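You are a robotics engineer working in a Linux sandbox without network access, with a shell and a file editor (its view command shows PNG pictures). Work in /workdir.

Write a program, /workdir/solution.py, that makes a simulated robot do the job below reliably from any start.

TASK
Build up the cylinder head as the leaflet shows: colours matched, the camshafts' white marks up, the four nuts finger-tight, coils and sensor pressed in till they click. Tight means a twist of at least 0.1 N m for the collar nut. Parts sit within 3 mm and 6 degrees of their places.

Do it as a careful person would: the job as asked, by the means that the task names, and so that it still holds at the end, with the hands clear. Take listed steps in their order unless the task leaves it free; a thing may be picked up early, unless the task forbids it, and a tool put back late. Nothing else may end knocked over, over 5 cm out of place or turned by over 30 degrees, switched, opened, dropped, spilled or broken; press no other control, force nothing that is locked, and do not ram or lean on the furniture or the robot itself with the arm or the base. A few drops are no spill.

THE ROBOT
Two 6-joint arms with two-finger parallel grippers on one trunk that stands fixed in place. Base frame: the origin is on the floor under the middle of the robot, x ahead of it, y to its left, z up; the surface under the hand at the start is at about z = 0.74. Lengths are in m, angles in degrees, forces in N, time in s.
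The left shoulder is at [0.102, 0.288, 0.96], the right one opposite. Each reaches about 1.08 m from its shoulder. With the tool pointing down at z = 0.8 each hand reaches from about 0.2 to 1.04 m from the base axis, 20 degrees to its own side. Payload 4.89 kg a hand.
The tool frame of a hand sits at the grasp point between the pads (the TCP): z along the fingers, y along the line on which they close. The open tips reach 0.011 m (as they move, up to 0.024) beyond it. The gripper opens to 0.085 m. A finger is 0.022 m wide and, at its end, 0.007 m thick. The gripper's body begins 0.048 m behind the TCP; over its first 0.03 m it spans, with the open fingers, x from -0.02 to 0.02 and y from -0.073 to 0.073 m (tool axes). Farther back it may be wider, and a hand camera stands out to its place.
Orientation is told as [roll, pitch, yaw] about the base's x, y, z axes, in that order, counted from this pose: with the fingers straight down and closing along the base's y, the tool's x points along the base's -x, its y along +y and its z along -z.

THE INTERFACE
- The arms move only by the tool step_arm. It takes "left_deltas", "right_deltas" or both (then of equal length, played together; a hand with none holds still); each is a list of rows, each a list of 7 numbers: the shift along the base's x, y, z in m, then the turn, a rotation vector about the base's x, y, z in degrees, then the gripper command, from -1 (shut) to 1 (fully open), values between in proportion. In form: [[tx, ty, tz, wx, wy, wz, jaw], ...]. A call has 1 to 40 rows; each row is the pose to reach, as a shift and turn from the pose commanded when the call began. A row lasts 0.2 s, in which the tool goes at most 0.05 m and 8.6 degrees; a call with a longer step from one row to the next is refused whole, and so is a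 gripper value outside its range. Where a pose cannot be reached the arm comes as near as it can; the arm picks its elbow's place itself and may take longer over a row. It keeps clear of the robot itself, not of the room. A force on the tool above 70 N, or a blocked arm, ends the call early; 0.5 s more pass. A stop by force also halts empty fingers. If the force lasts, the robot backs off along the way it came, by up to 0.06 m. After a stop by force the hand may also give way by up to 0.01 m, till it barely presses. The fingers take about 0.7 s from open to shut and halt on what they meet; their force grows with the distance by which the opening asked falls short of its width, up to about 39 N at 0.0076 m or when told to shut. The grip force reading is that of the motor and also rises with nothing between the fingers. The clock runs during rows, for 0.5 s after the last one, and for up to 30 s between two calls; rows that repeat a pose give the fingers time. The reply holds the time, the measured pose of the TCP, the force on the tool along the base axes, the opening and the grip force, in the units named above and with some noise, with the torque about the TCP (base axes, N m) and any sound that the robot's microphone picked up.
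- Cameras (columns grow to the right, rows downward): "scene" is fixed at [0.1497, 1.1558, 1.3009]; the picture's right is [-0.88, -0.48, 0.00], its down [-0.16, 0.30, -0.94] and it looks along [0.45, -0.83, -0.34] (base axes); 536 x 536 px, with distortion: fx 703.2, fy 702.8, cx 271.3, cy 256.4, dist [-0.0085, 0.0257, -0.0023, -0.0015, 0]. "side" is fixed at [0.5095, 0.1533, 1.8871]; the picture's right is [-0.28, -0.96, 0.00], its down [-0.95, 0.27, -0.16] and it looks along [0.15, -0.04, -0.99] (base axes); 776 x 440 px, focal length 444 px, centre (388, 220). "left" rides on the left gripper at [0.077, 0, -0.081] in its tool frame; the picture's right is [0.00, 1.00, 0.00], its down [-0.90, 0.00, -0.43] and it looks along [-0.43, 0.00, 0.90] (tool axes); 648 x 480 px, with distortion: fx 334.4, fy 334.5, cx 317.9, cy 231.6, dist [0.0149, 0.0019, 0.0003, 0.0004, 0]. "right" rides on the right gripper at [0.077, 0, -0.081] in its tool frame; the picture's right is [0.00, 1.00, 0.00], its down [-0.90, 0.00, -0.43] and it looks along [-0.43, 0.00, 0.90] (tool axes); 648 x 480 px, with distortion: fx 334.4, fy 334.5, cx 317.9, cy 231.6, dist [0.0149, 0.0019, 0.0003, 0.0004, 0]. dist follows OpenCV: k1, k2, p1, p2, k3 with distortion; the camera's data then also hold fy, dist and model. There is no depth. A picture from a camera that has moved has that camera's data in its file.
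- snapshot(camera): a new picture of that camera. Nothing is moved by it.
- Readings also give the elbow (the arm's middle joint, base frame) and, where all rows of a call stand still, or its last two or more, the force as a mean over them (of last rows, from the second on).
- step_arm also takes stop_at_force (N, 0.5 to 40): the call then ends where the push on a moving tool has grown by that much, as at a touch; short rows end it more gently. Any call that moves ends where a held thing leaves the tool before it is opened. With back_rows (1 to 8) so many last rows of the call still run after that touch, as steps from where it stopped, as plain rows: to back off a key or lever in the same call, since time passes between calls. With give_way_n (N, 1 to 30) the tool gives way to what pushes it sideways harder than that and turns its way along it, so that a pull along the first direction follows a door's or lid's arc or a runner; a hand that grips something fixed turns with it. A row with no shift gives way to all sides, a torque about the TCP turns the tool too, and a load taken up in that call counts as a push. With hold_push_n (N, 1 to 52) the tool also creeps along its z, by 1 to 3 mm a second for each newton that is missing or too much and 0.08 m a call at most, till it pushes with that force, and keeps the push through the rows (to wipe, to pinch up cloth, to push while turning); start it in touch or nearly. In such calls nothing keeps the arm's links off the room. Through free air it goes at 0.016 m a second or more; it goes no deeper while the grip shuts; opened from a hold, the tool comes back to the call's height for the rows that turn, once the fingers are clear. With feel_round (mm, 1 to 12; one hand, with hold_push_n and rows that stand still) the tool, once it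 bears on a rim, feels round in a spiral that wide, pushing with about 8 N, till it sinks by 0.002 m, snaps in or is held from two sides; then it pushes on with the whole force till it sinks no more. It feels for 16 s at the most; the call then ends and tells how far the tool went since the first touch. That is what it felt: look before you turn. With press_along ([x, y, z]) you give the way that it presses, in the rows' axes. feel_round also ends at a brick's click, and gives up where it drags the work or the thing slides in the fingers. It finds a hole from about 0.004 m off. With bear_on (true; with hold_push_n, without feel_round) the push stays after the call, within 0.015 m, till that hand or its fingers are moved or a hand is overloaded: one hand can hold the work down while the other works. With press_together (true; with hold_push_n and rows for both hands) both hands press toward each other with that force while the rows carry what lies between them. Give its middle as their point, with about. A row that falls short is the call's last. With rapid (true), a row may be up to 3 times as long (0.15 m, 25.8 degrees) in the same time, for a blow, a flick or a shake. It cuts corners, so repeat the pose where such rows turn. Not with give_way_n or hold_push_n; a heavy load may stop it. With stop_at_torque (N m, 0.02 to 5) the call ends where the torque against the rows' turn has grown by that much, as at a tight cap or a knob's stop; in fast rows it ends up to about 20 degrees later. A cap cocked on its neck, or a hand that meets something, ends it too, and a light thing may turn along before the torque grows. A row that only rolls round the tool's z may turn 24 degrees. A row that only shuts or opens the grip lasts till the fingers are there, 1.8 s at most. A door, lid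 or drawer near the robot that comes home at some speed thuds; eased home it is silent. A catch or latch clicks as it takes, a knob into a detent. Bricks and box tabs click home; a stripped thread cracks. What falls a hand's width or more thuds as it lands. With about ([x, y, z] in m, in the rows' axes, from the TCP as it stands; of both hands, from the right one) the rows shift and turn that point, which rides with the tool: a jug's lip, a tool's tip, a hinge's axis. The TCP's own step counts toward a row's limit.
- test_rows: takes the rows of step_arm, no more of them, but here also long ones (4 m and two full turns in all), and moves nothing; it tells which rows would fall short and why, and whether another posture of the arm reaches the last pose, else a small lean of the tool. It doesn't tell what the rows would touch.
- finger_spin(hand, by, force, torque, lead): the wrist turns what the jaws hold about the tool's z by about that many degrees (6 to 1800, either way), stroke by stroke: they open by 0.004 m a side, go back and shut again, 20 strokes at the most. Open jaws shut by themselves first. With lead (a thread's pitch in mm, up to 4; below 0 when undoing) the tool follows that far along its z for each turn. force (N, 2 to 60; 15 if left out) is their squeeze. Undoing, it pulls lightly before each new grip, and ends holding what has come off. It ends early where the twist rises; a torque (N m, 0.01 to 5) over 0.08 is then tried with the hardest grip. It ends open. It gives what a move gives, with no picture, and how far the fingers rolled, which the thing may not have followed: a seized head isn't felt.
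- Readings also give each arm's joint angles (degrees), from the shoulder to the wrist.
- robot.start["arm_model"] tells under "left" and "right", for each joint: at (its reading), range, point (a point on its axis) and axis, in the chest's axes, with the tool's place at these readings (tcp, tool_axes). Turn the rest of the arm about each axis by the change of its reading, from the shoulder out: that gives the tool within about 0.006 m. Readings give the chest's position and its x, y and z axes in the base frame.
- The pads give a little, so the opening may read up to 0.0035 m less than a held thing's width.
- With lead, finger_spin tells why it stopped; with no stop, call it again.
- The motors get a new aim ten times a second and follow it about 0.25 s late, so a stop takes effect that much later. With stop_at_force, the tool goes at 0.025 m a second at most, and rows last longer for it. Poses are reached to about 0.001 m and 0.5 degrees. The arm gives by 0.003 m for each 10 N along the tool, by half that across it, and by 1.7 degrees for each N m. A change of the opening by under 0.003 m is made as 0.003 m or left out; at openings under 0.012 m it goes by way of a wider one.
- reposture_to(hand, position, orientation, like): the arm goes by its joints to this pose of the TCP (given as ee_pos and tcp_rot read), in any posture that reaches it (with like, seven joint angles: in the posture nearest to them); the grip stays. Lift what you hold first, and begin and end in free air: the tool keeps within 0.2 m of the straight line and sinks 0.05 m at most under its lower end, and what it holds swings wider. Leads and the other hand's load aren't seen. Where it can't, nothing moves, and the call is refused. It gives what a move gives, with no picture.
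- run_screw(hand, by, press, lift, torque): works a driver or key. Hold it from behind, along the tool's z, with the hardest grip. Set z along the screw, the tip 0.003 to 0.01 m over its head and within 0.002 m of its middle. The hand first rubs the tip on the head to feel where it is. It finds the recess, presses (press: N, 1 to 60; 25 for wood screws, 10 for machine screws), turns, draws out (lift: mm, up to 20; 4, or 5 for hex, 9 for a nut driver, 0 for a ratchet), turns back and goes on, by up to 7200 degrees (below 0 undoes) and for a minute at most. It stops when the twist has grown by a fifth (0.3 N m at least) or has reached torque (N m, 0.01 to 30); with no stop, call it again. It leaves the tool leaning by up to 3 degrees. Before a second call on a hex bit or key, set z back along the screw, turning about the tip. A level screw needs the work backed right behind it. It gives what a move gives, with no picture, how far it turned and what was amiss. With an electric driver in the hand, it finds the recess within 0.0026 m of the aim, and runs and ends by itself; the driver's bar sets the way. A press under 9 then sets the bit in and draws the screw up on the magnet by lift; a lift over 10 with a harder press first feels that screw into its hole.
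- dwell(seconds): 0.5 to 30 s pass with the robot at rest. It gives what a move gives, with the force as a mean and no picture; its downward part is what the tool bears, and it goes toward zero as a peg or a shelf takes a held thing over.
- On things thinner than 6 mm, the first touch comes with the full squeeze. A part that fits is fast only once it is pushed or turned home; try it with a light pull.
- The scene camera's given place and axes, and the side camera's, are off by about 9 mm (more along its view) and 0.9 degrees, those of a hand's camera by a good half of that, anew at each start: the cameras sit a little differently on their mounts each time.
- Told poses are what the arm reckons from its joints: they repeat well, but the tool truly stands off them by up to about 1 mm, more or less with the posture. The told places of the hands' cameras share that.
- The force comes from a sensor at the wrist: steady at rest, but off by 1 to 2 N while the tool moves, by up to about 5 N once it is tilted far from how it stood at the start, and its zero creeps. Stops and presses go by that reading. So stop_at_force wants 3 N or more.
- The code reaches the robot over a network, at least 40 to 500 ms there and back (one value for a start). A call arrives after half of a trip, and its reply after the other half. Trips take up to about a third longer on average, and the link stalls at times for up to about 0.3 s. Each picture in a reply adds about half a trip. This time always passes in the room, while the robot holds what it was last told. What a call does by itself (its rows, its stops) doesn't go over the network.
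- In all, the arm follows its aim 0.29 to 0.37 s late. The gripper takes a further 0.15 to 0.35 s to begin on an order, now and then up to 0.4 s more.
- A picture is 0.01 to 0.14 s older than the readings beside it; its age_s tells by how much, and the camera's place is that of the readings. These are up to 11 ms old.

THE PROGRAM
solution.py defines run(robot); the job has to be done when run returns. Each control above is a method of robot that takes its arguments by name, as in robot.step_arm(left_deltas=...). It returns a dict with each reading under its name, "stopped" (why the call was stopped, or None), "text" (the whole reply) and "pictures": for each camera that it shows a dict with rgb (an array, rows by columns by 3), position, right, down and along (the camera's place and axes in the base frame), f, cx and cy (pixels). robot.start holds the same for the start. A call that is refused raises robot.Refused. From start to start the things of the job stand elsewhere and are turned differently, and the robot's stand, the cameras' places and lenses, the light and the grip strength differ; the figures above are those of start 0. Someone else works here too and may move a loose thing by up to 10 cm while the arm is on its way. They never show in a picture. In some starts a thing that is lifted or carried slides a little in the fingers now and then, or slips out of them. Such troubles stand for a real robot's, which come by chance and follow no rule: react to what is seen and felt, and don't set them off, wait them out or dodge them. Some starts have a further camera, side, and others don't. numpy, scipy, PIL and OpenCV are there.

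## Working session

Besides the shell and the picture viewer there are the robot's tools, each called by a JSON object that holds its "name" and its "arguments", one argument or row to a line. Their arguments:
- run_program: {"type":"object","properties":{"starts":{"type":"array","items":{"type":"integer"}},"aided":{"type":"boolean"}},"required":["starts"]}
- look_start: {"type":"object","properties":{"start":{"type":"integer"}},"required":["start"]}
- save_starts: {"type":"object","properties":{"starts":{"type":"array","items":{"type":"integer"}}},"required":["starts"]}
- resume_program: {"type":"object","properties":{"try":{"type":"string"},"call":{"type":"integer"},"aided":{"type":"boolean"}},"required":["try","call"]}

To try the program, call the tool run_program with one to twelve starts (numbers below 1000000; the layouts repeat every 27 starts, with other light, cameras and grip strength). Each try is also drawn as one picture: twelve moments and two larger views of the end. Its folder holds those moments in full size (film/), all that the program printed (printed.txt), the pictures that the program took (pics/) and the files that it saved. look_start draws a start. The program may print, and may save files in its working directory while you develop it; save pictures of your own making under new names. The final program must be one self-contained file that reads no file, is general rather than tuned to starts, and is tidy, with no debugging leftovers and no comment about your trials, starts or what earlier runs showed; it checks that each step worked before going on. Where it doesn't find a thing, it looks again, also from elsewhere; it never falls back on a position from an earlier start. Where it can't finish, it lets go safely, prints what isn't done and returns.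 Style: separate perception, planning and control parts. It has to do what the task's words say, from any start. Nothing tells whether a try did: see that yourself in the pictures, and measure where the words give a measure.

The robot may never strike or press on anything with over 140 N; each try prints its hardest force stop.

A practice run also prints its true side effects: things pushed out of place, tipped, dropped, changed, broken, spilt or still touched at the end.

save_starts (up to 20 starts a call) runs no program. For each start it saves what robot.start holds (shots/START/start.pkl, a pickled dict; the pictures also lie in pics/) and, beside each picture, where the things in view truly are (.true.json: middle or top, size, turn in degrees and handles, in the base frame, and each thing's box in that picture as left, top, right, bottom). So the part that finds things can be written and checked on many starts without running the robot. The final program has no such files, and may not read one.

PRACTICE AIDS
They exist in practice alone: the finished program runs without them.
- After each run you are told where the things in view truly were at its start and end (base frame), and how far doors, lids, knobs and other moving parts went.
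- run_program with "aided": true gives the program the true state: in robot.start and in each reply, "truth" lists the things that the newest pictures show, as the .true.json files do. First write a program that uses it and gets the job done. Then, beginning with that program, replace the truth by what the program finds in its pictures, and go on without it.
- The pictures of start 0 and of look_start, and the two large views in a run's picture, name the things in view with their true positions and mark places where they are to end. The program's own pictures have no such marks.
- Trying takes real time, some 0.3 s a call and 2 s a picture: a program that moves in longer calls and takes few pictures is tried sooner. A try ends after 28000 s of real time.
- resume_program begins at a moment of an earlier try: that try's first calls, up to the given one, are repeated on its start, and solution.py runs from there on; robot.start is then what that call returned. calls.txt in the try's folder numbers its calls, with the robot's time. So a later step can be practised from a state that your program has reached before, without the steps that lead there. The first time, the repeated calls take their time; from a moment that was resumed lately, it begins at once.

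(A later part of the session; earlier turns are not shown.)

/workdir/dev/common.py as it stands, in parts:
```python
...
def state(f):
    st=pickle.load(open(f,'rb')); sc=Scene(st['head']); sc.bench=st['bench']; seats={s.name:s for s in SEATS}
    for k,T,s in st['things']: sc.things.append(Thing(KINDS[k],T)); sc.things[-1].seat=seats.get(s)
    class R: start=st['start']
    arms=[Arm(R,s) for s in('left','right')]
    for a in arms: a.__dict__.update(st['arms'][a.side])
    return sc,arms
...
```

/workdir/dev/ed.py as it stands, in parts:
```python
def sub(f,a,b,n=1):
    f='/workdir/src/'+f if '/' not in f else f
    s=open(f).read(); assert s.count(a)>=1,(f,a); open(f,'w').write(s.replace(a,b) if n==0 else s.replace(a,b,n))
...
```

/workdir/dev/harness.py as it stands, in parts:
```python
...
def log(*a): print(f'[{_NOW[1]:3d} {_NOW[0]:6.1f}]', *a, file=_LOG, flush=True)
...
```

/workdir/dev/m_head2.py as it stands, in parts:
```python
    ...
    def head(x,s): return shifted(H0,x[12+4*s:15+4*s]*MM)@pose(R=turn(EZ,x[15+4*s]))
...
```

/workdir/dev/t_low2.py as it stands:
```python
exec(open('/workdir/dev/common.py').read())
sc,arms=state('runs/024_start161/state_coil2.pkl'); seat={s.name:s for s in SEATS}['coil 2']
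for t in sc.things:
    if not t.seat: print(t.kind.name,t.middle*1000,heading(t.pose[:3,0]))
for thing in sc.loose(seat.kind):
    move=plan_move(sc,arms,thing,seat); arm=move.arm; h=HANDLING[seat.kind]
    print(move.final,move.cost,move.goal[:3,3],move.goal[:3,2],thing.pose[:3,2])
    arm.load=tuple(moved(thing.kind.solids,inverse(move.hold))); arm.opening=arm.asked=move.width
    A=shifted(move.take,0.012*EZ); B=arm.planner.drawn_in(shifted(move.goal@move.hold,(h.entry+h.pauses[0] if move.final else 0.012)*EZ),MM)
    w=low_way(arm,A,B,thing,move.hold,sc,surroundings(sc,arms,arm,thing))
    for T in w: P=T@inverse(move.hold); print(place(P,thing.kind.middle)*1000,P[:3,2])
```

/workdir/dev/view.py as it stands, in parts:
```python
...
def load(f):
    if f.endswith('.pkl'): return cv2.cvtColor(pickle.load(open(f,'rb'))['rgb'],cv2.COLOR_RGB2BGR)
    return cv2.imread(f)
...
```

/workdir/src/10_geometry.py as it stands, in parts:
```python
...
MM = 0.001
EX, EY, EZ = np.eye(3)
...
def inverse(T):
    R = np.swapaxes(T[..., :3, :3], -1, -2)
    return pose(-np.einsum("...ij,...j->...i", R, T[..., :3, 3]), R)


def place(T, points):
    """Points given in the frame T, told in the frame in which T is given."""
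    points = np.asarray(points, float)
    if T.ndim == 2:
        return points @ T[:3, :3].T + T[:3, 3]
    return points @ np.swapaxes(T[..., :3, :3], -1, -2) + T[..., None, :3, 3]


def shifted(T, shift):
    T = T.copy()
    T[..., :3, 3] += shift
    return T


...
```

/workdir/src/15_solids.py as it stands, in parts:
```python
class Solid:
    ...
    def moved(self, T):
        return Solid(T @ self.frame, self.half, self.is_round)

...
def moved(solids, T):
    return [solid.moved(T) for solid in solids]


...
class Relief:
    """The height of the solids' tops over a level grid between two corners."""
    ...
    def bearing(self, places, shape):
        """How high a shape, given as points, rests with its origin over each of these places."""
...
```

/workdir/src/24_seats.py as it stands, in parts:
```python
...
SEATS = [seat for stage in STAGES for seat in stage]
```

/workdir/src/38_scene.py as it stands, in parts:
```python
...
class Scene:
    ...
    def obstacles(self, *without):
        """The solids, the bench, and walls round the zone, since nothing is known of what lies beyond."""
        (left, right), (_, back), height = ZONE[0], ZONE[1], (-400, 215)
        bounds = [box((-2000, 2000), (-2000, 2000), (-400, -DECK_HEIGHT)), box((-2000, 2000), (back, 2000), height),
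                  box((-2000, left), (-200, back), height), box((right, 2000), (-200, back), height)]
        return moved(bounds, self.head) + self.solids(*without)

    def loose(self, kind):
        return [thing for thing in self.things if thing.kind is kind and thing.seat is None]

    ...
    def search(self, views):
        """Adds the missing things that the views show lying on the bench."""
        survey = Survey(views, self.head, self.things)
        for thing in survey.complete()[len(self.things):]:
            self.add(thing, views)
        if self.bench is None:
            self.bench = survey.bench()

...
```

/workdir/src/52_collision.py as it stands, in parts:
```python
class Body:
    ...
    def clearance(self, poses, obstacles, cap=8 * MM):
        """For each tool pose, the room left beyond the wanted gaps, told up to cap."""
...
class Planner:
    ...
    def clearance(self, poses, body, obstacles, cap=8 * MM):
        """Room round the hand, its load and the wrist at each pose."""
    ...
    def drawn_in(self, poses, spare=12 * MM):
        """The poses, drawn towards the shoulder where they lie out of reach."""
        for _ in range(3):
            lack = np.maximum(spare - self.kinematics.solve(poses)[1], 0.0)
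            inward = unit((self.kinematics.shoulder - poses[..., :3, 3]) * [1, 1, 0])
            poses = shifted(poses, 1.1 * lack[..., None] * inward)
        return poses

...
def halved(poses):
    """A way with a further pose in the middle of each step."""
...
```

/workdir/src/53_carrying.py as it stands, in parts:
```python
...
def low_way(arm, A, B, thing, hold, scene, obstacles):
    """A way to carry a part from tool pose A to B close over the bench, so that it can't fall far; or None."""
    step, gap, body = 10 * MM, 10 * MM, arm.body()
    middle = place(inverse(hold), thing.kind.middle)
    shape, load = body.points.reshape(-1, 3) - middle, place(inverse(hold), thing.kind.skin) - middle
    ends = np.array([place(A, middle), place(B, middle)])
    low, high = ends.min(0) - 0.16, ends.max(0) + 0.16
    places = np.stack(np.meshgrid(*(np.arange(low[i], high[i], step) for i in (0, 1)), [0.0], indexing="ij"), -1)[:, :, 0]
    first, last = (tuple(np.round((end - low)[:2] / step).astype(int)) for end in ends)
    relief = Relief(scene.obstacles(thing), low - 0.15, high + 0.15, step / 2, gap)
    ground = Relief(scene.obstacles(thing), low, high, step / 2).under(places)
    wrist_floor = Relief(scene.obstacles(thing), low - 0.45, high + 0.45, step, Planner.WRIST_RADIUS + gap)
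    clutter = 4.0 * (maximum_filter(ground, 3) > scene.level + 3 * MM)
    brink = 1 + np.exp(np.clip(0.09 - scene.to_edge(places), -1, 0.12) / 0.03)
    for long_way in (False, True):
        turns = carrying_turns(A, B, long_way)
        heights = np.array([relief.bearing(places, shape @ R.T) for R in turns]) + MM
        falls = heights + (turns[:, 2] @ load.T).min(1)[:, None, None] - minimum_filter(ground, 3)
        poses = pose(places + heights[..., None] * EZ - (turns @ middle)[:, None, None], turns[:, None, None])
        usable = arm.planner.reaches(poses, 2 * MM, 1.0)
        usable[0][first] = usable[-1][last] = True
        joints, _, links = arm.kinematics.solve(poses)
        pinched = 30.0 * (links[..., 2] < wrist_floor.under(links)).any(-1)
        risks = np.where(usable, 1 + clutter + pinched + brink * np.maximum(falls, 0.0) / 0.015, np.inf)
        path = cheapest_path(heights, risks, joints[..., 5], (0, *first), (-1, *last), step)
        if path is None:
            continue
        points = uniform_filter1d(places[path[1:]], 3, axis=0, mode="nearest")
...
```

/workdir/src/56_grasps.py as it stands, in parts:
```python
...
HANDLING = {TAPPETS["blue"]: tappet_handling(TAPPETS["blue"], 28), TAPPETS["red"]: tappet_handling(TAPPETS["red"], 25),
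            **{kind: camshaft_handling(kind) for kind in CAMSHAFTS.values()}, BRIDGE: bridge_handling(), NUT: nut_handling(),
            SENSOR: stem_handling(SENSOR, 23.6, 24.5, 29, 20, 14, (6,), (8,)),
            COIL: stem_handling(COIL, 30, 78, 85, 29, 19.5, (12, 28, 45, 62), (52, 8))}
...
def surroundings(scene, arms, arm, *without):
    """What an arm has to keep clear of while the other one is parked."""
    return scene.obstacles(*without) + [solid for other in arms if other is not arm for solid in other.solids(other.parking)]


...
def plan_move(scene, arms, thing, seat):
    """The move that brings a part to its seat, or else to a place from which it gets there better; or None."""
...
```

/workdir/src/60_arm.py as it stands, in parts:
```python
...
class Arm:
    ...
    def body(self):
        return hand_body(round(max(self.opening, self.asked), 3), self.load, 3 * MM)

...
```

```bash
cd /workdir; cat src/60_arm.py src/70_lookout.py
```

```text
# ======================================================================================
# CONTROL: one arm with its gripper and camera
# ======================================================================================

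class Trouble(Exception):
    """A step did not work as planned. The greater its weight, the less is to be hoped from trying again."""

    def __init__(self, text, weight=1):
        super().__init__(text)
        self.weight = weight
        log('TROUBLE', text)  #dev


class Arm:
    def __init__(self, robot, side):
        self.robot, self.side = robot, side
        self.kinematics = Kinematics(robot.start, side)
        self.planner = Planner(self.kinematics)
        outward = turn(EZ, 45 * np.sign(self.kinematics.shoulder[1]))
        self.parking = pose(self.kinematics.shoulder + outward @ [0.38, 0, 0.22], outward @ TOOL_DOWN)
        self.offset, self.clicked = np.zeros(3), False
        self.take_in(robot.start)
        self.asked = self.opening
        self.mount = inverse(self.pose) @ camera_frame(robot.start["pictures"][side])
        self.gains = np.ones(3)
        self.load, self.barred = (), []

    def take_in(self, reply, aim=None):
        """Keeps the readings. Rows count from the commanded pose, which is not told: aim is the estimate of it."""
        def reading(name):
            return np.array(reply[f"{self.side}_{name}"], float)
        rotation = Rotation.from_euler("xyz", reading("tcp_rot"), degrees=True).as_matrix()
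        self.pose = pose(reading("ee_pos") + self.offset, rotation @ TOOL_DOWN)
        self.force = reading("force")  #dev
        self.opening = float(np.clip(reading("grip_width"), 0.0, FINGER_OPEN))
        self.clicked |= any(sound in str(reply.get("heard")) for sound in ("snap", "click"))
        self.reply = reply  #dev
        if aim is None or not np.less(apart(aim, self.pose), (1.6 * MM, 1.0)).all():
            aim = self.pose
        self.aim = between(aim, self.pose, 0.15)

    def follow(self, poses, opening=None, hold=0, **options):
        """Moves through the poses, one to a row. Gives the reason if the motion was stopped."""
        if opening is not None:
            self.asked = opening
        jaw = float(np.clip(2 * self.asked / FINGER_OPEN - 1, -1, 1))
        poses = np.concatenate([poses, np.repeat(poses[-1:], hold, axis=0)])
        while len(poses):
            turns = turn_vector(poses[:, :3, :3] @ self.aim[:3, :3].T)
            count = min(40, *np.flatnonzero(np.linalg.norm(turns, axis=1) > 165) + 1, len(poses))
            rows = np.column_stack([poses[:, :3, 3] - self.aim[:3, 3], turns, np.full(len(poses), jaw)])
            try:
                reply = self.robot.step_arm(**{f"{self.side}_deltas": rows[:count].tolist()}, **options)
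            except self.robot.Refused as refusal:
                return str(refusal)
            self.take_in(reply, None if reply["stopped"] else poses[count - 1])
            poses = poses[count:]
            if reply["stopped"]:
                return reply["stopped"]
            if len(poses) and not np.less(apart(self.aim, poses[0]), (0.049, 8.5)).all():
                return "the arm fell short"
        return None

    def slide(self, target, step=0.03, **options):
        return self.follow(glide(self.aim, target, step=step), **options)

    def rise(self, height, step=0.015, **options):
        return self.follow(self.planner.drawn_in(glide(self.aim, shifted(self.aim, height * EZ), step=step), 2 * MM), **options)

    def withdraw(self):
        """Takes the open fingers off a part and up."""
        self.follow(self.planner.drawn_in(np.array([drawn_back(self.aim, height * MM) for height in (6, 18, 35, 45)]), 2 * MM))

    def close_in(self, target, height):
        """Comes down to the target as withdraw leaves it, feeling its way. Tells whether something kept it from there."""
        way = np.concatenate([glide(self.aim, drawn_back(target, height), step=0.02),
                              [drawn_back(target, left) for left in np.linspace(height, 0, 6)[1:]]])
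        return bool(self.follow(self.planner.drawn_in(way, MM), stop_at_force=5)) or apart(self.pose, target)[0] > 3 * MM

    def settle(self, target, within=0.35 * MM):
        """Goes to the target, and takes out the level distance that the joints' friction leaves."""
        self.slide(target, hold=1)
        for _ in range(3):
            miss = (target[:3, 3] - self.pose[:3, 3]) * [1, 1, 0]
            if np.linalg.norm(miss) < within or self.follow(shifted(self.aim, 0.6 * miss)[None]):
                break

    def feel_down(self, depth, force, step):
        """Goes straight down by at most this depth, in steps. Tells whether something was met on the way."""
        drops = np.linspace(0, depth, int(np.ceil(depth / step)) + 1)[1:]
        return bool(self.follow(shifted(np.tile(self.aim, (len(drops), 1, 1)), -drops[:, None] * EZ), stop_at_force=force))

    def press(self, force, rows=3, **options):
        """Pushes straight down with this force."""
        return self.follow(self.aim[None], hold=rows - 1, hold_push_n=force, press_along=[0, 0, -1], **options)

    def spin(self, angle, **options):
        """Turns what the fingers hold, stroke by stroke. Gives how far, and whether the twist stopped it."""
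        try:
            reply = self.robot.finger_spin(hand=self.side, by=angle, lead=np.sign(angle) * THREAD_PITCH / MM, **options)
        except self.robot.Refused as refusal:
            return 0.0, str(refusal)
        self.take_in(reply)
        self.asked = self.opening
        return reply["fingers rolled"], reply["stopped"]

    def grip(self, opening):
        self.follow(self.aim[None], opening)

    @property
    def wrist(self):
        return self.kinematics.solve(self.pose)[0][5]

    def body(self):
        return hand_body(round(max(self.opening, self.asked), 3), self.load, 3 * MM)

    def misgivings(self, poses, within):
        """A cost for each time that something went wrong above or below these poses; less if farther off or turned otherwise."""
        costs = np.zeros(len(poses))
        for T in self.barred:
            distance = np.linalg.norm(poses[:, :2, 3] - T[:2, 3], axis=1)
            alike = np.einsum("nij,ij->n", poses[:, :3, :3], T[:3, :3]) > 2.9
            costs += 1.2 * (distance < within) * alike + 0.3 * (distance < within + 0.03)
        return costs

    def solids(self, T):
        """The room that this arm takes up with its tool at T, for the other one to keep out of."""
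        points = [self.kinematics.shoulder, *self.kinematics.solve(T)[2], T[:3, 3]]
        return [bar((a - 0.07 * unit(b - a)) / MM, (b + 0.07 * unit(b - a)) / MM, 100) for a, b in zip(points, points[1:])]

    def look(self):
        view = View(self.robot.snapshot(camera=self.side)["pictures"][self.side])
        view.arm, view.told_tool, view.opening = self, shifted(self.pose, -self.offset), self.opening
        return self.corrected(view)

    def corrected(self, view):
        """A view of this arm's camera, given what is known by now of the camera and the arm."""
        tips, links, _ = hand_solids(view.opening)
        view.tool = shifted(view.told_tool, self.offset)
        view.frame, view.screens = view.tool @ self.mount, moved(tips + links, view.tool)
        view.balance(self.gains)
        return view

    def shift_by(self, offset):
        """Takes into account that the tool truly stands this far off its told place."""
        self.pose, self.aim = shifted(np.array([self.pose, self.aim]), offset - self.offset)
        self.offset = offset


# ======================================================================================
# CONTROL: getting to know the bench
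# ======================================================================================

HEAD_SEARCH = [(0.72, -0.05), (0.55, -0.42), (0.55, 0.42), (0.45, -0.1), (0.9, -0.35), (0.9, 0.35), (0.25, -0.6), (0.25, 0.6)]
OPENINGS = np.array([0.0, 0.018, 0.036, 0.054, 0.07, FINGER_OPEN])
CALIBRATION_VIEWS = [(-150, 15), (-90, 42), (-30, 20), (25, 45), (85, 15), (145, 35)]


class Lookout:
    """Moves the arms, one at a time, and keeps the scene up to date."""

    def __init__(self, robot):
        self.robot = robot
        self.all_arms = [Arm(robot, side) for side in ("left", "right")]
        self.arms, self.active, self.scene = list(self.all_arms), None, None
        self.finds = np.full((1, 3), np.inf)
        self.unknown = [box((-2000, 2000), (-2000, 2000), (0, BENCH_LEVEL / MM + 275))]

    def obstacles(self, arm, *without):
        """What an arm has to keep clear of once it is its turn."""
        others = [solid for other in self.all_arms if other is not arm
                  for solid in other.solids(other.parking if other is self.active else other.pose)]
        return others + self.unknown + (self.scene.obstacles(*without) if self.scene else [])

    def set_fingers(self, arm, opening):
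        """Opens or shuts the empty fingers, after rising as far as it takes to give them room."""
        if abs(opening - arm.opening) > 3 * MM:
            column, obstacles = arm.planner.column(arm.aim, arm.aim[2, 3] + 0.08), self.obstacles(arm)
            passed = OPENINGS[(OPENINGS > min(opening, arm.opening) - 0.01) & (OPENINGS < max(opening, arm.opening) + 0.01)]
            room = np.min([arm.planner.clearance(column, hand_body(width), obstacles, 2 * MM) for width in passed], axis=0)
            arm.follow(column[1:np.argmax(room) + 1])
            arm.grip(opening)

    def travel(self, arm, target, *without, opening=None, hold=1, way=None):
        self.use(arm)
        if opening is not None:
            self.set_fingers(arm, opening)
        if way is None:
            way = arm.planner.way(arm.aim, target, arm.body(), self.obstacles(arm, *without))
        if way is None:
            arm.barred.append(target)
            arm.rise(0.03)
            raise Trouble("no free way")
        stopped = arm.follow(way, opening, hold)
        if stopped or apart(arm.pose, target)[0] > 4 * MM:
            arm.barred.append(target)
            if arm.planner.cramp(arm.pose) > -0.03:
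                arm.slide(shifted(arm.aim, 0.05 * unit(arm.planner.from_shoulders(arm.aim[:3, 3])) + 0.02 * EZ), stop_at_force=8)
            raise Trouble(f"the {arm.side} arm did not get to its pose ({stopped})")

    def park(self, arm):
        self.active = arm
        self.travel(arm, arm.parking, hold=0)
        self.active = None

    def use(self, arm):
        if self.active not in (arm, None):
            self.park(self.active)
        self.active = arm

    def view_of(self, target, distances, arms=None, **wishes):
        """A picture of the target by the arm that sees it best, or None if none can."""
        for _ in range(3):
            options = []
            for arm in arms or self.arms:
                found = best_view(arm, target, distances, self.obstacles(arm), **wishes)
                if found:
                    far = np.linalg.norm(target - arm.kinematics.shoulder)
                    options.append((found[1] + 3 * far + 0.5 * (arm is not self.active), found[0], arm))
            if not options:
                break
            _, T, arm = min(options, key=lambda option: option[0])
            with suppress(Trouble):
                self.travel(arm, T, opening=FINGER_OPEN)
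                return arm.look()
        return None

    def find_the_head(self):
        views = []
        for slant, (x, y) in product((5, 25), HEAD_SEARCH):
            views += filter(None, [self.view_of(np.array([x, y, BENCH_LEVEL]), (0.5, 0.46, 0.42), slant=slant)])
            fit = views and find_head(views[-1], BENCH_LEVEL + DECK_HEIGHT * MM)
            if fit:
                self.scene = Scene(fit.pose)
                return views
        raise Trouble("the cylinder head was not found")

    def scan(self, views, times, distances=(0.42, 0.46, 0.5)):
        """Adds views until they show each place in the zone this many times."""
        points = zone_points(self.scene.head, 30) + 0.01 * EZ
        local = place(inverse(self.scene.head), points) / MM
        points = points[(np.abs(local[:, 0]) < 500) & (local[:, 1] > -240) & (local[:, 1] < 370)]
        solids = self.scene.solids()
        points = points[np.min([solid.distance(points) for solid in solids], axis=0) > 8 * MM]
        if self.scene.bench is not None:
            points = points[self.scene.to_edge(points) > -0.02]
        distance, hopeless = np.linalg.norm(points[:, None] - points, axis=-1), np.zeros(len(points), bool)
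        for _ in range(14):
            shown = sum(view.shows(points, solids, 20) & (angle_between(view.eye - points, EZ) < 42) for view in views)
            wanted = (shown < times) & ~hopeless
            gains = wanted * (np.exp(-(distance / 0.14) ** 2) @ wanted)
            if gains.max() < 3:
                break
            handy = np.linalg.norm(points - (self.active or self.arms[0]).pose[:3, 3], axis=1)
            best = np.argmax(gains * np.exp(-handy / 0.4))
            hopeless |= distance[best] < 0.05
            views += filter(None, [self.view_of(points[best], distances, slant=5, avoid=[view.eye for view in views if times > 1])])
        return views

    def calibrate_cameras(self):
        """Finds each camera's true place on its hand, and the head's exact pose."""
        heads = {}
        for arm in sorted(self.all_arms, key=lambda arm: arm is not self.active):
            views, found = [], None
            for shift in (0, 25):
                for wrist, slant in CALIBRATION_VIEWS:
                    view = self.view_of(self.scene.head[:3, 3], (0.21, 0.25, 0.3), [arm], slant=slant, wrist=wrist + shift)
                    views += filter(None, [view])
                found = calibrate(views, arm.mount, self.scene.head)
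                if found:
                    arm.mount, heads[arm] = found
                    arm.gains = white_balance([arm.corrected(view) for view in views], heads[arm])
                    break
        if not heads:
            raise Trouble("the cameras could not be calibrated")
        self.arms, poses = list(heads), np.array(list(heads.values()))
        self.scene.head = pose(poses[:, :3, 3].mean(0), Rotation.from_matrix(poses[:, :3, :3]).mean().as_matrix())
        for arm in self.arms:
            arm.shift_by(self.scene.head[:3, 3] - heads[arm][:3, 3])

    def survey(self):
        for arm in self.all_arms:
            self.park(arm)
        views = self.scan(self.find_the_head(), 1)
        self.unknown = moved([box((-2000, 2000), (-2000, 2000), (-500, 55)), box((-2000, 2000), (190, 2000), (-500, 210))], self.scene.head)
        self.calibrate_cameras()
        views = [view.arm.corrected(view) for view in views if view.arm in self.arms]
        self.scene.search(views)
        for times in (2, 3):
            if any(self.scene.missing(kind) for kind in PARTS + [LEAFLET, BLOCK, CRADLE]):
                self.scene.search(self.scan(views, times))
        if not self.scene.missing(LEAFLET):
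            self.unknown = []

    def look_round(self, target, distances, slants, before=(), **wishes):
        """Pictures of the target at these slants, each from another side than those before."""
        views = []
        for slant in slants:
            avoid = [view.eye for view in (*before, *views)]
            views += filter(None, [self.view_of(target, distances, slant=slant, avoid=avoid, **wishes)])
        return views

    def look_for(self, kind, near):
        """Searches for a lost part, first round where it last was, then farther off, then everywhere.

        A doubtful find counts only after a wider search, and only at the very end if it has counted before.
        """
        scene, views, found = self.scene, [], []
        near = near * [1, 1, 0] + min(near[2], scene.level + 0.045) * EZ
        ring = near + turn(EZ, np.arange(0, 360, 72)) @ [0.17, 0, 0]
        everywhere = zone_points(scene.head, 220) + 0.03 * EZ
        for stage, centres in enumerate(([near], ring, everywhere, everywhere)):
            if stage == 0:
                views += self.look_round(near, (0.27, 0.31, 0.35), (8, 32, 32))
            elif stage == 1:
                views += self.look_round(near, (0.42, 0.46, 0.38), (8, 28, 28), views)
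            else:
                self.scan(views, stage)
            if not views:
                continue
            for wooden in scene.loose(CRADLE) + scene.loose(BLOCK):
                scene.refresh(wooden, views)
            scene.forget_gone(views)
            for thing in scene.fallen(kind, views, [centre for centre in centres if scene.to_edge(centre) > -0.1])[:2]:
                if not any(map(is_sure, found)) and self.bears_out(thing, views):
                    found.append(thing)
            for thing in best_first(found):
                if is_sure(thing) or stage == 3 or (stage > 0 and np.linalg.norm(self.finds - thing.middle, axis=1).min() > 0.012):
                    log('FOUND', thing.kind.name, thing.middle * 1000, thing.pose[2, :3], round(thing.quality, 2), 'stage', stage)  #dev
                    self.finds = np.vstack([self.finds, thing.middle])
                    scene.add(thing, views)
                    return scene.search(views)
        raise Trouble(f"a {kind.name} can't be found", 8)

    def bears_out(self, thing, views):
        """Whether new pictures from close by show a candidate too. Takes its pose anew from them."""
        log('CANDIDATE', thing.kind.name, thing.middle * 1000, thing.pose[2, :3], round(thing.quality, 2))  #dev
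        if thing.quality < 0.36:
            return False
        self.scene.things.append(thing)
        try:
            close = self.look_round(thing.middle, close_range(thing.kind), (15, 38), views[-3:])
        finally:
            self.scene.things.remove(thing)
        views += close
        if not close or not self.scene.track(thing, close, sway=3.0):
            return False
        best = likeliest(thing.kind, [refit(thing.kind, T, views, self.scene.solids(), 2 * MM, 3.0)
                                      for T in (thing.pose, *thing.kind.mistakable(thing.pose))])
        thing.pose, thing.quality = best.pose, (thing.quality + best.quality) / 2
        return self.scene.bears(thing)


def is_sure(thing):
    return thing.quality > 1.4 * thing.kind.plausible


def close_range(kind):
    """The distances from which a part is best looked at."""
    return (0.23, 0.27, 0.32) if kind.radius > 0.07 else (0.19, 0.23, 0.28, 0.33)
```

```bash
cd /workdir; cat > dev/t_slips.py <<'E'
import re,glob,sys,numpy as np
rows=[]
for f in sorted(glob.glob('runs/0[12]*/log.txt')):
    if f[5:8]<sys.argv[1]: continue
    L=open(f).read().split('\n')
    for i,l in enumerate(L):
        m=re.search(r'DROPPED (.*?) \[(.*?)\]',l)
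        if m:
            p=np.array(m[2].split(),float); q=None
            for k in L[i+1:]:
                n=re.search(r'FOUND '+m[1]+r' \[(.*?)\]',k)
                if n: q=np.array(n[1].split(),float); break
            rows.append((m[1].split()[-1],p[2],f[5:-8],p,q))
for r in sorted(rows,key=lambda r:r[:2]):
    print(r[0],r[2],r[3].round(),'->','LOST' if r[4] is None else f'{np.linalg.norm((r[4]-r[3])[:2]):.0f} z{r[4][2]:.0f}')
E
python3 dev/t_slips.py 020 | awk '{printf "%s | ", $0; if (NR%2==0) print ""}' | sed 's/_start/:/g; s/\. / /g'
```

```text
bridge 020:141 [ 712 -180  853.] -> 26 z750 | bridge 021:154 [967   3 857.] -> 88 z750 | 
camshaft 024:189 [674 263 777.] -> 62 z759 | camshaft 020:135 [748 308 810.] -> 36 z771 | 
coil 024:192 [ 676 -367  768.] -> 28 z754 | coil 024:194 [ 866 -184  791.] -> 19 z754 | 
coil 024:161 [ 627 -422  795.] -> LOST | coil 020:135 [ 664 -323  796.] -> 18 z753 | 
coil 021:147 [655 185 904.] -> LOST | coil 021:151 [923 -96 904.] -> 8 z753 | 
nut 023:157 [ 664 -185  749.] -> 19 z748 | nut 024:189 [ 725 -165  758.] -> 51 z747 | 
nut 021:147 [ 654 -141  759.] -> 35 z748 | nut 023:154 [ 717 -188  759.] -> 49 z747 | 
nut 020:137 [886 -79 760.] -> 50 z747 | nut 020:137 [642 -31 767.] -> 39 z747 | 
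nut 020:141 [ 639 -375  771.] -> 31 z747 | nut 021:147 [ 699 -114  875.] -> 25 z747 | 
sensor 020:143 [ 678 -312  763.] -> 27 z752 | sensor 024:161 [ 555 -234  767.] -> 10 z752 | 
sensor 020:144 [600 171 769.] -> 11 z753 | sensor 021:147 [ 654 -146  774.] -> 13 z752 | 
sensor 024:191 [869 -24 831.] -> 201 z752 | tappet 024:192 [632 -25 763.] -> 28 z752 | 
tappet 024:189 [712 282 763.] -> 41 z752 | tappet 024:189 [662 315 763.] -> 29 z752 | 
tappet 021:149 [683  80 764.] -> 47 z752 | tappet 021:157 [645 293 764.] -> 1 z752 | 
tappet 021:154 [702  78 765.] -> 20 z752 | tappet 023:152 [430 -70 767.] -> 31 z751 | 
tappet 021:149 [719 174 767.] -> 11 z752 | tappet 021:147 [897  16 783.] -> 7 z752 | 
tappet 024:192 [644 -82 795.] -> 27 z752 | tappet 020:144 [830 -16 796.] -> 145 z755 | 
tappet 020:136 [615  62 827.] -> 16 z752 | tappet 024:191 [849 -13 828.] -> 45 z752 | 
tappet 021:152 [ 378 -171  828.] -> 76 z752 | tappet 024:194 [643   3 829.] -> 29 z752 | 
tappet 021:152 [ 396 -192  829.] -> 33 z752 | 
```

```bash
cd /workdir; cp -r src /tmp/src_bak_024; cat > dev/t_low3.py <<'E'
exec(open('/workdir/dev/common.py').read())
files=sorted(f for r in ('024_start161','024_start189','024_start191','024_start194','024_start197','023_start147') for f in glob.glob(f'runs/{r}/state_*.pkl'))
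def one(f):
    sc,arms=state(f); seat={s.name.replace(' ',''):s for s in SEATS}[f.split('state_')[1][:-4]]
    if not sc.loose(seat.kind): return None
    thing=sorted(sc.loose(seat.kind), key=lambda thing: np.linalg.norm(thing.middle - sc.head[:3, 3]))[0]
    c='/tmp/mv_'+f.replace('/','_')
    if not os.path.exists(c):
        move=plan_move(sc,arms,thing,seat)
        pickle.dump(move and (move.arm.side,move.hold,move.width,move.take,move.goal,move.final),open(c,'wb'))
    m=pickle.load(open(c,'rb'))
    if not m: return None
    side,hold,width,take,goal,final=m; arm=arms[side=='right']; h=HANDLING[seat.kind]
    arm.load=tuple(moved(thing.kind.solids,inverse(hold))); arm.opening=arm.asked=width
    A=shifted(take,0.012*EZ); B=arm.planner.drawn_in(shifted(goal@hold,(h.entry+h.pauses[0] if final else 0.012)*EZ),MM)
    obs=surroundings(sc,arms,arm,thing); t=time.time(); w=low_way(arm,A,B,thing,hold,sc,obs); t=time.time()-t
    if w is None: return f,0,0,0,0,t
    lows=np.array([place(T@inverse(hold),thing.kind.skin)[:,2].min() for T in w])-sc.level
    return f,len(w),int((lows>0.025).sum()),int((lows[:8]>0.025).sum()),round(arm.planner.clearance(halved(w),arm.body(),obs,0.02)[2:-8].min(initial=0.02)*1000,1),t
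from multiprocessing import Pool
R=[r for r in Pool(4).map(one,files,1) if r]; pickle.dump(R,open(sys.argv[1],'wb'))
print(len(R),'none',sum(r[1]==0 for r in R),'rows',sum(r[1] for r in R),'high',sum(r[2] for r in R),'early high',sum(r[3] for r in R),'t',sum(r[5] for r in R))
if len(sys.argv)>2:
    for a,b in zip(pickle.load(open(sys.argv[2],'rb')),R):
        if abs(a[2]-b[2])>2 or abs(a[1]-b[1])>8 or b[4]<a[4]-2: print(a[0][5:-4],a[1:5],b[1:5])
E
nproc; time python3 dev/t_low3.py /tmp/low_old.pkl
```

```text
2
113 none 0 rows 3247 high 1619 early high 223 t 36.66779923439026
real	1m6.253s
user	2m10.092s
sys	0m0.725s
```

```bash
cd /workdir; cat dev/ed.py; python3 - <<'E'
exec(open('dev/ed.py').read())
sub('53_carrying','''    relief = Relief(scene.obstacles(thing), low - 0.15, high + 0.15, step / 2, gap)
''','''    relief, snug = (Relief(scene.obstacles(thing), low - 0.15, high + 0.15, step / 2, grow) for grow in (gap, gap / 2))
    leaving = np.linalg.norm(places - places[first], axis=-1) < 2.5 * step
''')
sub('53_carrying','''        heights = np.array([relief.bearing(places, shape @ R.T) for R in turns]) + MM
''','''        heights = np.array([relief.bearing(places, shape @ R.T) for R in turns]) + MM
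        heights[0][leaving] = snug.bearing(places[leaving], shape @ turns[0].T) + gap / 2 + MM
        heights[0][first] = ends[0, 2]
''')
E
python3 dev/t_low2.py | head -22; python3 dev/t_low3.py /tmp/low_new.pkl /tmp/low_old.pkl
```

```text
def sub(f,a,b,n=1):
    f='/workdir/src/'+f if '/' not in f else f
    s=open(f).read(); assert s.count(a)>=1,(f,a); open(f,'w').write(s.replace(a,b) if n==0 else s.replace(a,b,n))
def cut(f,start,end,new):
    f='/workdir/src/'+f if '/' not in f else f
    s=open(f).read(); i=s.index(start); j=s.index(end,i+1) if end else len(s); open(f,'w').write(s[:i]+new+s[j:])
leaflet [1099.88 -116.06  872.41] -100.44356025723641
coil [ 684.54 -431.62  754.07] 102.12307086737957
block [ 704.72 -345.57  755.55] -0.14194114946692052
cradle [785.03 244.76 755.91] 86.68347501132106
False 2.3446863236740043 [ 0.61 -0.23  0.75] [-1.    0.    0.06] [ 0.21 -0.98  0.04]
[ 684.61 -431.6   782.  ] [ 0.21 -0.98  0.04]
[ 684.74 -427.96  794.3 ] [ 0.21 -0.98  0.04]
[ 681.94 -412.52  794.3 ] [ 0.21 -0.98  0.04]
[ 669.71 -403.18  794.29] [ 0.21 -0.98  0.04]
[ 654.03 -401.6   794.26] [ 0.21 -0.98  0.04]
[ 638.09 -401.6   794.23] [ 0.21 -0.98  0.04]
[ 622.15 -401.6   794.2 ] [ 0.21 -0.98  0.04]
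[ 606.7  -398.84  793.37] [ 0.21 -0.98  0.04]
[ 597.65 -390.6   784.33] [ 0.2  -0.98  0.04]
[ 593.53 -384.38  771.08] [ 0.1  -0.99  0.04]
[ 588.96 -377.49  764.91] [-0.01 -1.    0.04]
[ 583.98 -370.05  764.88] [-0.13 -0.99  0.05]
[ 578.99 -362.59  764.84] [-0.25 -0.97  0.05]
[ 574.97 -348.39  764.78] [-0.27 -0.96  0.05]
[ 574.97 -332.45  764.78] [-0.27 -0.96  0.05]
[ 574.97 -316.51  764.78] [-0.27 -0.96  0.05]
[ 575.   -306.32  764.76] [-0.35 -0.94  0.05]
113 none 0 rows 3247 high 1619 early high 223 t 37.90336561203003Traceback (most recent call last):
  File "<stdin>", line 2, in <module>
  File "<string>", line 3, in sub
FileNotFoundError: [Errno 2] No such file or directory: '/workdir/src/53_carrying'
```

```bash
cd /workdir; python3 - <<'E'
exec(open('dev/ed.py').read())
sub('53_carrying.py','''    relief = Relief(scene.obstacles(thing), low - 0.15, high + 0.15, step / 2, gap)
''','''    relief, snug = (Relief(scene.obstacles(thing), low - 0.15, high + 0.15, step / 2, grow) for grow in (gap, gap / 2))
    leaving = np.linalg.norm(places - places[first], axis=-1) < 2.5 * step
''')
sub('53_carrying.py','''        heights = np.array([relief.bearing(places, shape @ R.T) for R in turns]) + MM
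''','''        heights = np.array([relief.bearing(places, shape @ R.T) for R in turns]) + MM
        heights[0][leaving] = snug.bearing(places[leaving], shape @ turns[0].T) + gap / 2 + MM
        heights[0][first] = ends[0, 2]
''')
E
python3 dev/t_low2.py | head -22; python3 dev/t_low3.py /tmp/low_new.pkl /tmp/low_old.pkl
```

```text
leaflet [1099.88 -116.06  872.41] -100.44356025723641
coil [ 684.54 -431.62  754.07] 102.12307086737957
block [ 704.72 -345.57  755.55] -0.14194114946692052
cradle [785.03 244.76 755.91] 86.68347501132106
False 2.3446863236740043 [ 0.61 -0.23  0.75] [-1.    0.    0.06] [ 0.21 -0.98  0.04]
[ 684.61 -431.6   782.  ] [ 0.21 -0.98  0.04]
[ 684.74 -427.96  794.3 ] [ 0.21 -0.98  0.04]
[ 681.94 -412.52  794.3 ] [ 0.21 -0.98  0.04]
[ 669.71 -403.18  794.29] [ 0.21 -0.98  0.04]
[ 654.03 -401.6   794.26] [ 0.21 -0.98  0.04]
[ 638.09 -401.6   794.23] [ 0.21 -0.98  0.04]
[ 622.15 -401.6   794.2 ] [ 0.21 -0.98  0.04]
[ 606.7  -398.84  793.37] [ 0.21 -0.98  0.04]
[ 597.65 -390.6   784.33] [ 0.2  -0.98  0.04]
[ 593.53 -384.38  771.08] [ 0.1  -0.99  0.04]
[ 588.96 -377.49  764.91] [-0.01 -1.    0.04]
[ 583.98 -370.05  764.88] [-0.13 -0.99  0.05]
[ 578.99 -362.59  764.84] [-0.25 -0.97  0.05]
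[ 574.97 -348.39  764.78] [-0.27 -0.96  0.05]
[ 574.97 -332.45  764.78] [-0.27 -0.96  0.05]
[ 574.97 -316.51  764.78] [-0.27 -0.96  0.05]
[ 575.   -306.32  764.76] [-0.35 -0.94  0.05]
113 none 0 rows 3223 high 1551 early high 176 t 41.62185192108154
023_start147/state_bluetappet2 (34, 9, 0, np.float64(6.6)) (34, 9, 0, np.float64(4.2))
023_start147/state_bluetappet3 (34, 9, 0, np.float64(6.6)) (34, 9, 0, np.float64(4.2))
023_start147/state_bluetappet4 (34, 9, 0, np.float64(6.6)) (34, 9, 0, np.float64(4.2))
024_start161/state_bridge1 (16, 10, 7, np.float64(-9.6)) (6, 0, 0, np.float64(9.6))
024_start161/state_bridge2 (19, 13, 7, np.float64(-9.6)) (6, 0, 0, np.float64(9.6))
024_start189/state_redtappet1 (19, 19, 8, np.float64(6.5)) (17, 14, 5, np.float64(8.0))
024_start191/state_bridge1 (21, 21, 8, np.float64(-2.0)) (34, 11, 0, np.float64(7.2))
024_start194/state_bridge1 (21, 21, 8, np.float64(-2.4)) (33, 14, 0, np.float64(7.0))
024_start194/state_sensor (73, 3, 3, np.float64(4.0)) (70, 0, 0, np.float64(4.1))
024_start197/state_bridge1 (48, 21, 7, np.float64(-3.8)) (43, 14, 0, np.float64(3.9))
```

```bash
cd /workdir; cat >> dev/t_low2.py <<'E'
    cp=cheapest_path
    def cheapest_path(h,r,wr,first,last,step):
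        _,i,j=first; np.set_printoptions(precision=1,linewidth=220)
        print((h[0,i-12:i+4,j-6:j+6]*1000).round()); print(r[0,i-12:i+4,j-6:j+6]); return cp(h,r,wr,first,last,step)
    low_way(arm,A,B,thing,move.hold,sc,surroundings(sc,arms,arm,thing))
    print(sc.bench)
E
python3 dev/t_low2.py | tail -42; sed -n 1,75p src/38_scene.py
```

```text
 [23.7 18.5 32.1 32.  31.9 31.9 34.   3.9  3.8  3.8  3.8  7.8]
 [23.7 18.5 32.1 32.  31.9 31.9 34.1  4.   3.9  3.8  3.8  7.8]
 [23.7 18.5 32.1 32.  31.9 31.9 34.1  4.   3.9  3.8  3.8  7.8]
 [23.7 18.5 32.1 32.  31.9 31.9 34.1 34.   3.9  3.8  3.8  7.8]
 [23.7 18.5 32.1 32.  31.9 31.9 34.1 34.   3.9  3.8  3.8  7.8]
 [23.7 18.5 32.1 32.  31.9 31.9 31.8 34.   3.9  3.8  3.8  7.8]
 [23.7 18.5 32.1 32.  31.9 31.9 31.8 34.   3.9  3.8  3.8  7.8]
 [23.7 18.5 32.1 32.  31.9 31.9 31.9 34.   3.9  3.8  3.8  7.8]
 [23.7 18.5 32.1 32.  31.9 31.9 31.8 34.   3.9  3.8  3.8  7.8]
 [23.7 18.5 32.1 32.  31.9 31.9 31.8 34.   3.9  3.8  3.8  7.8]
 [23.7 18.5 32.1 32.  31.9 31.9 34.1 34.   3.9  3.8  3.8  7.8]]
[[[ 1.1  0.4]]

 [[ 1.1  0.4]]

 [[ 1.   0.4]]

 [[ 0.6  0.4]]

 [[ 0.5  0.4]]

 [[ 0.5  0.4]]

 [[ 0.5  0.4]]

 [[ 0.4 -0.5]]

 [[ 0.4 -0.5]]

 [[ 0.5 -0.6]]

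 [[ 0.9 -0.6]]

 [[ 1.  -0.6]]

 [[ 1.1 -0.6]]

 [[ 1.1 -0.6]]

 [[ 1.1 -0.4]]

 [[ 1.1  0.3]]]
# ======================================================================================
# PERCEPTION: keeping track of the scene
# ======================================================================================

class Scene:
    """What is known of the bench: the head's pose and all things."""

    def __init__(self, head):
        self.head, self.things, self.bench = head, [], None

    @property
    def level(self):
        return self.head[2, 3] - DECK_HEIGHT * MM

    def solids(self, *without):
        return moved(HEAD.solids, self.head) + solids_of(thing for thing in self.things if thing not in without)

    def obstacles(self, *without):
        """The solids, the bench, and walls round the zone, since nothing is known of what lies beyond."""
        (left, right), (_, back), height = ZONE[0], ZONE[1], (-400, 215)
        bounds = [box((-2000, 2000), (-2000, 2000), (-400, -DECK_HEIGHT)), box((-2000, 2000), (back, 2000), height),
                  box((-2000, left), (-200, back), height), box((right, 2000), (-200, back), height)]
        return moved(bounds, self.head) + self.solids(*without)

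    def loose(self, kind):
        return [thing for thing in self.things if thing.kind is kind and thing.seat is None]

    def missing(self, kind):
        return kind.count - sum(thing.kind is kind for thing in self.things)

    def search(self, views):
        """Adds the missing things that the views show lying on the bench."""
        survey = Survey(views, self.head, self.things)
        for thing in survey.complete()[len(self.things):]:
            self.add(thing, views)
        if self.bench is None:
            self.bench = survey.bench()

    def add(self, thing, views):
        if thing.kind in PARTS:
            thing.pose = refit_lengthwise(thing.kind, thing.pose, views, self.solids(), 3 * MM).pose
        if thing.kind in CAMSHAFTS.values():
            thing.pose = with_marks(thing.kind, thing.pose, views, self.solids())
        self.things.append(thing)
        for seat in SEATS:
            if seat.kind is thing.kind and not self.part_in(seat) and seat.holds(inverse(self.head) @ thing.pose):
                thing.seat = seat

    def part_in(self, seat):
        return next((thing for thing in self.things if thing.seat is seat), None)

    def fallen(self, kind, views, centres):
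        """The likeliest candidates for a missing part, lying in any way round these points."""
        survey = Survey(views, self.head, self.things)
        starts = [thing.pose for thing in survey.tinted_parts() + survey.left_overs() if thing.kind is kind and thing.quality > 0.4]
        starts += [self.head @ T for seat in SEATS if not self.part_in(seat) for T in seat.pockets(kind)]
        found = [thing for near in centres
                 for thing in Dragnet(survey, near, lambda places: self.to_edge(places) > -0.02).candidates(kind, starts)]
        return best_first(found)

    def track(self, thing, views, slack=4 * MM, sway=None):
        """Fits a thing anew. Tells whether it is still about where it was."""
        others = self.solids(thing)
        fit = refit_lengthwise(thing.kind, thing.pose, views, others, slack, sway)
        if fit.quality < 0.5 and len(views) > 1:
            fits = [refit_lengthwise(thing.kind, shifted(thing.pose, rise * MM * EZ), views, others, slack, sway) for rise in (-12, -6, 6)]
            fit = max([fit] + fits, key=lambda other: other.quality + 0.08 * (other is fit))
        log('      track', thing.kind.name, len(views), round(fit.quality, 2), fit.count, fit.x)  #dev
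        if fit.support < 12 or fit.quality < thing.kind.plausible:
            return False
        thing.pose, thing.quality = fit.pose, fit.quality
        if thing.kind in CAMSHAFTS.values():
            thing.pose = with_marks(thing.kind, thing.pose, views, others)
        return True
```

```bash
cd /workdir; CAP=4200 ./build.sh; cat build.sh | head -20
```

```text
#!/bin/bash
# usage: build.sh [STOP seat] [RESUME state file] [extra file]
cd /workdir; cat src/*.py $3 dev/harness.py > solution.py
echo "_STOP = '$1'; _RESUME = '$2'; _SPINS = '$SPINS'; _DROPS = '$DROPS'; _CAP = '$CAP'; _ROLL = '$ROLL'; _ONLY = '$ONLY'" >> solution.py
python3 -c "import ast;ast.parse(open('solution.py').read())"
[ -n "$2" ] && python3 -c "import pickle;print('call',pickle.load(open('$2','rb'))['call'])"; true
```

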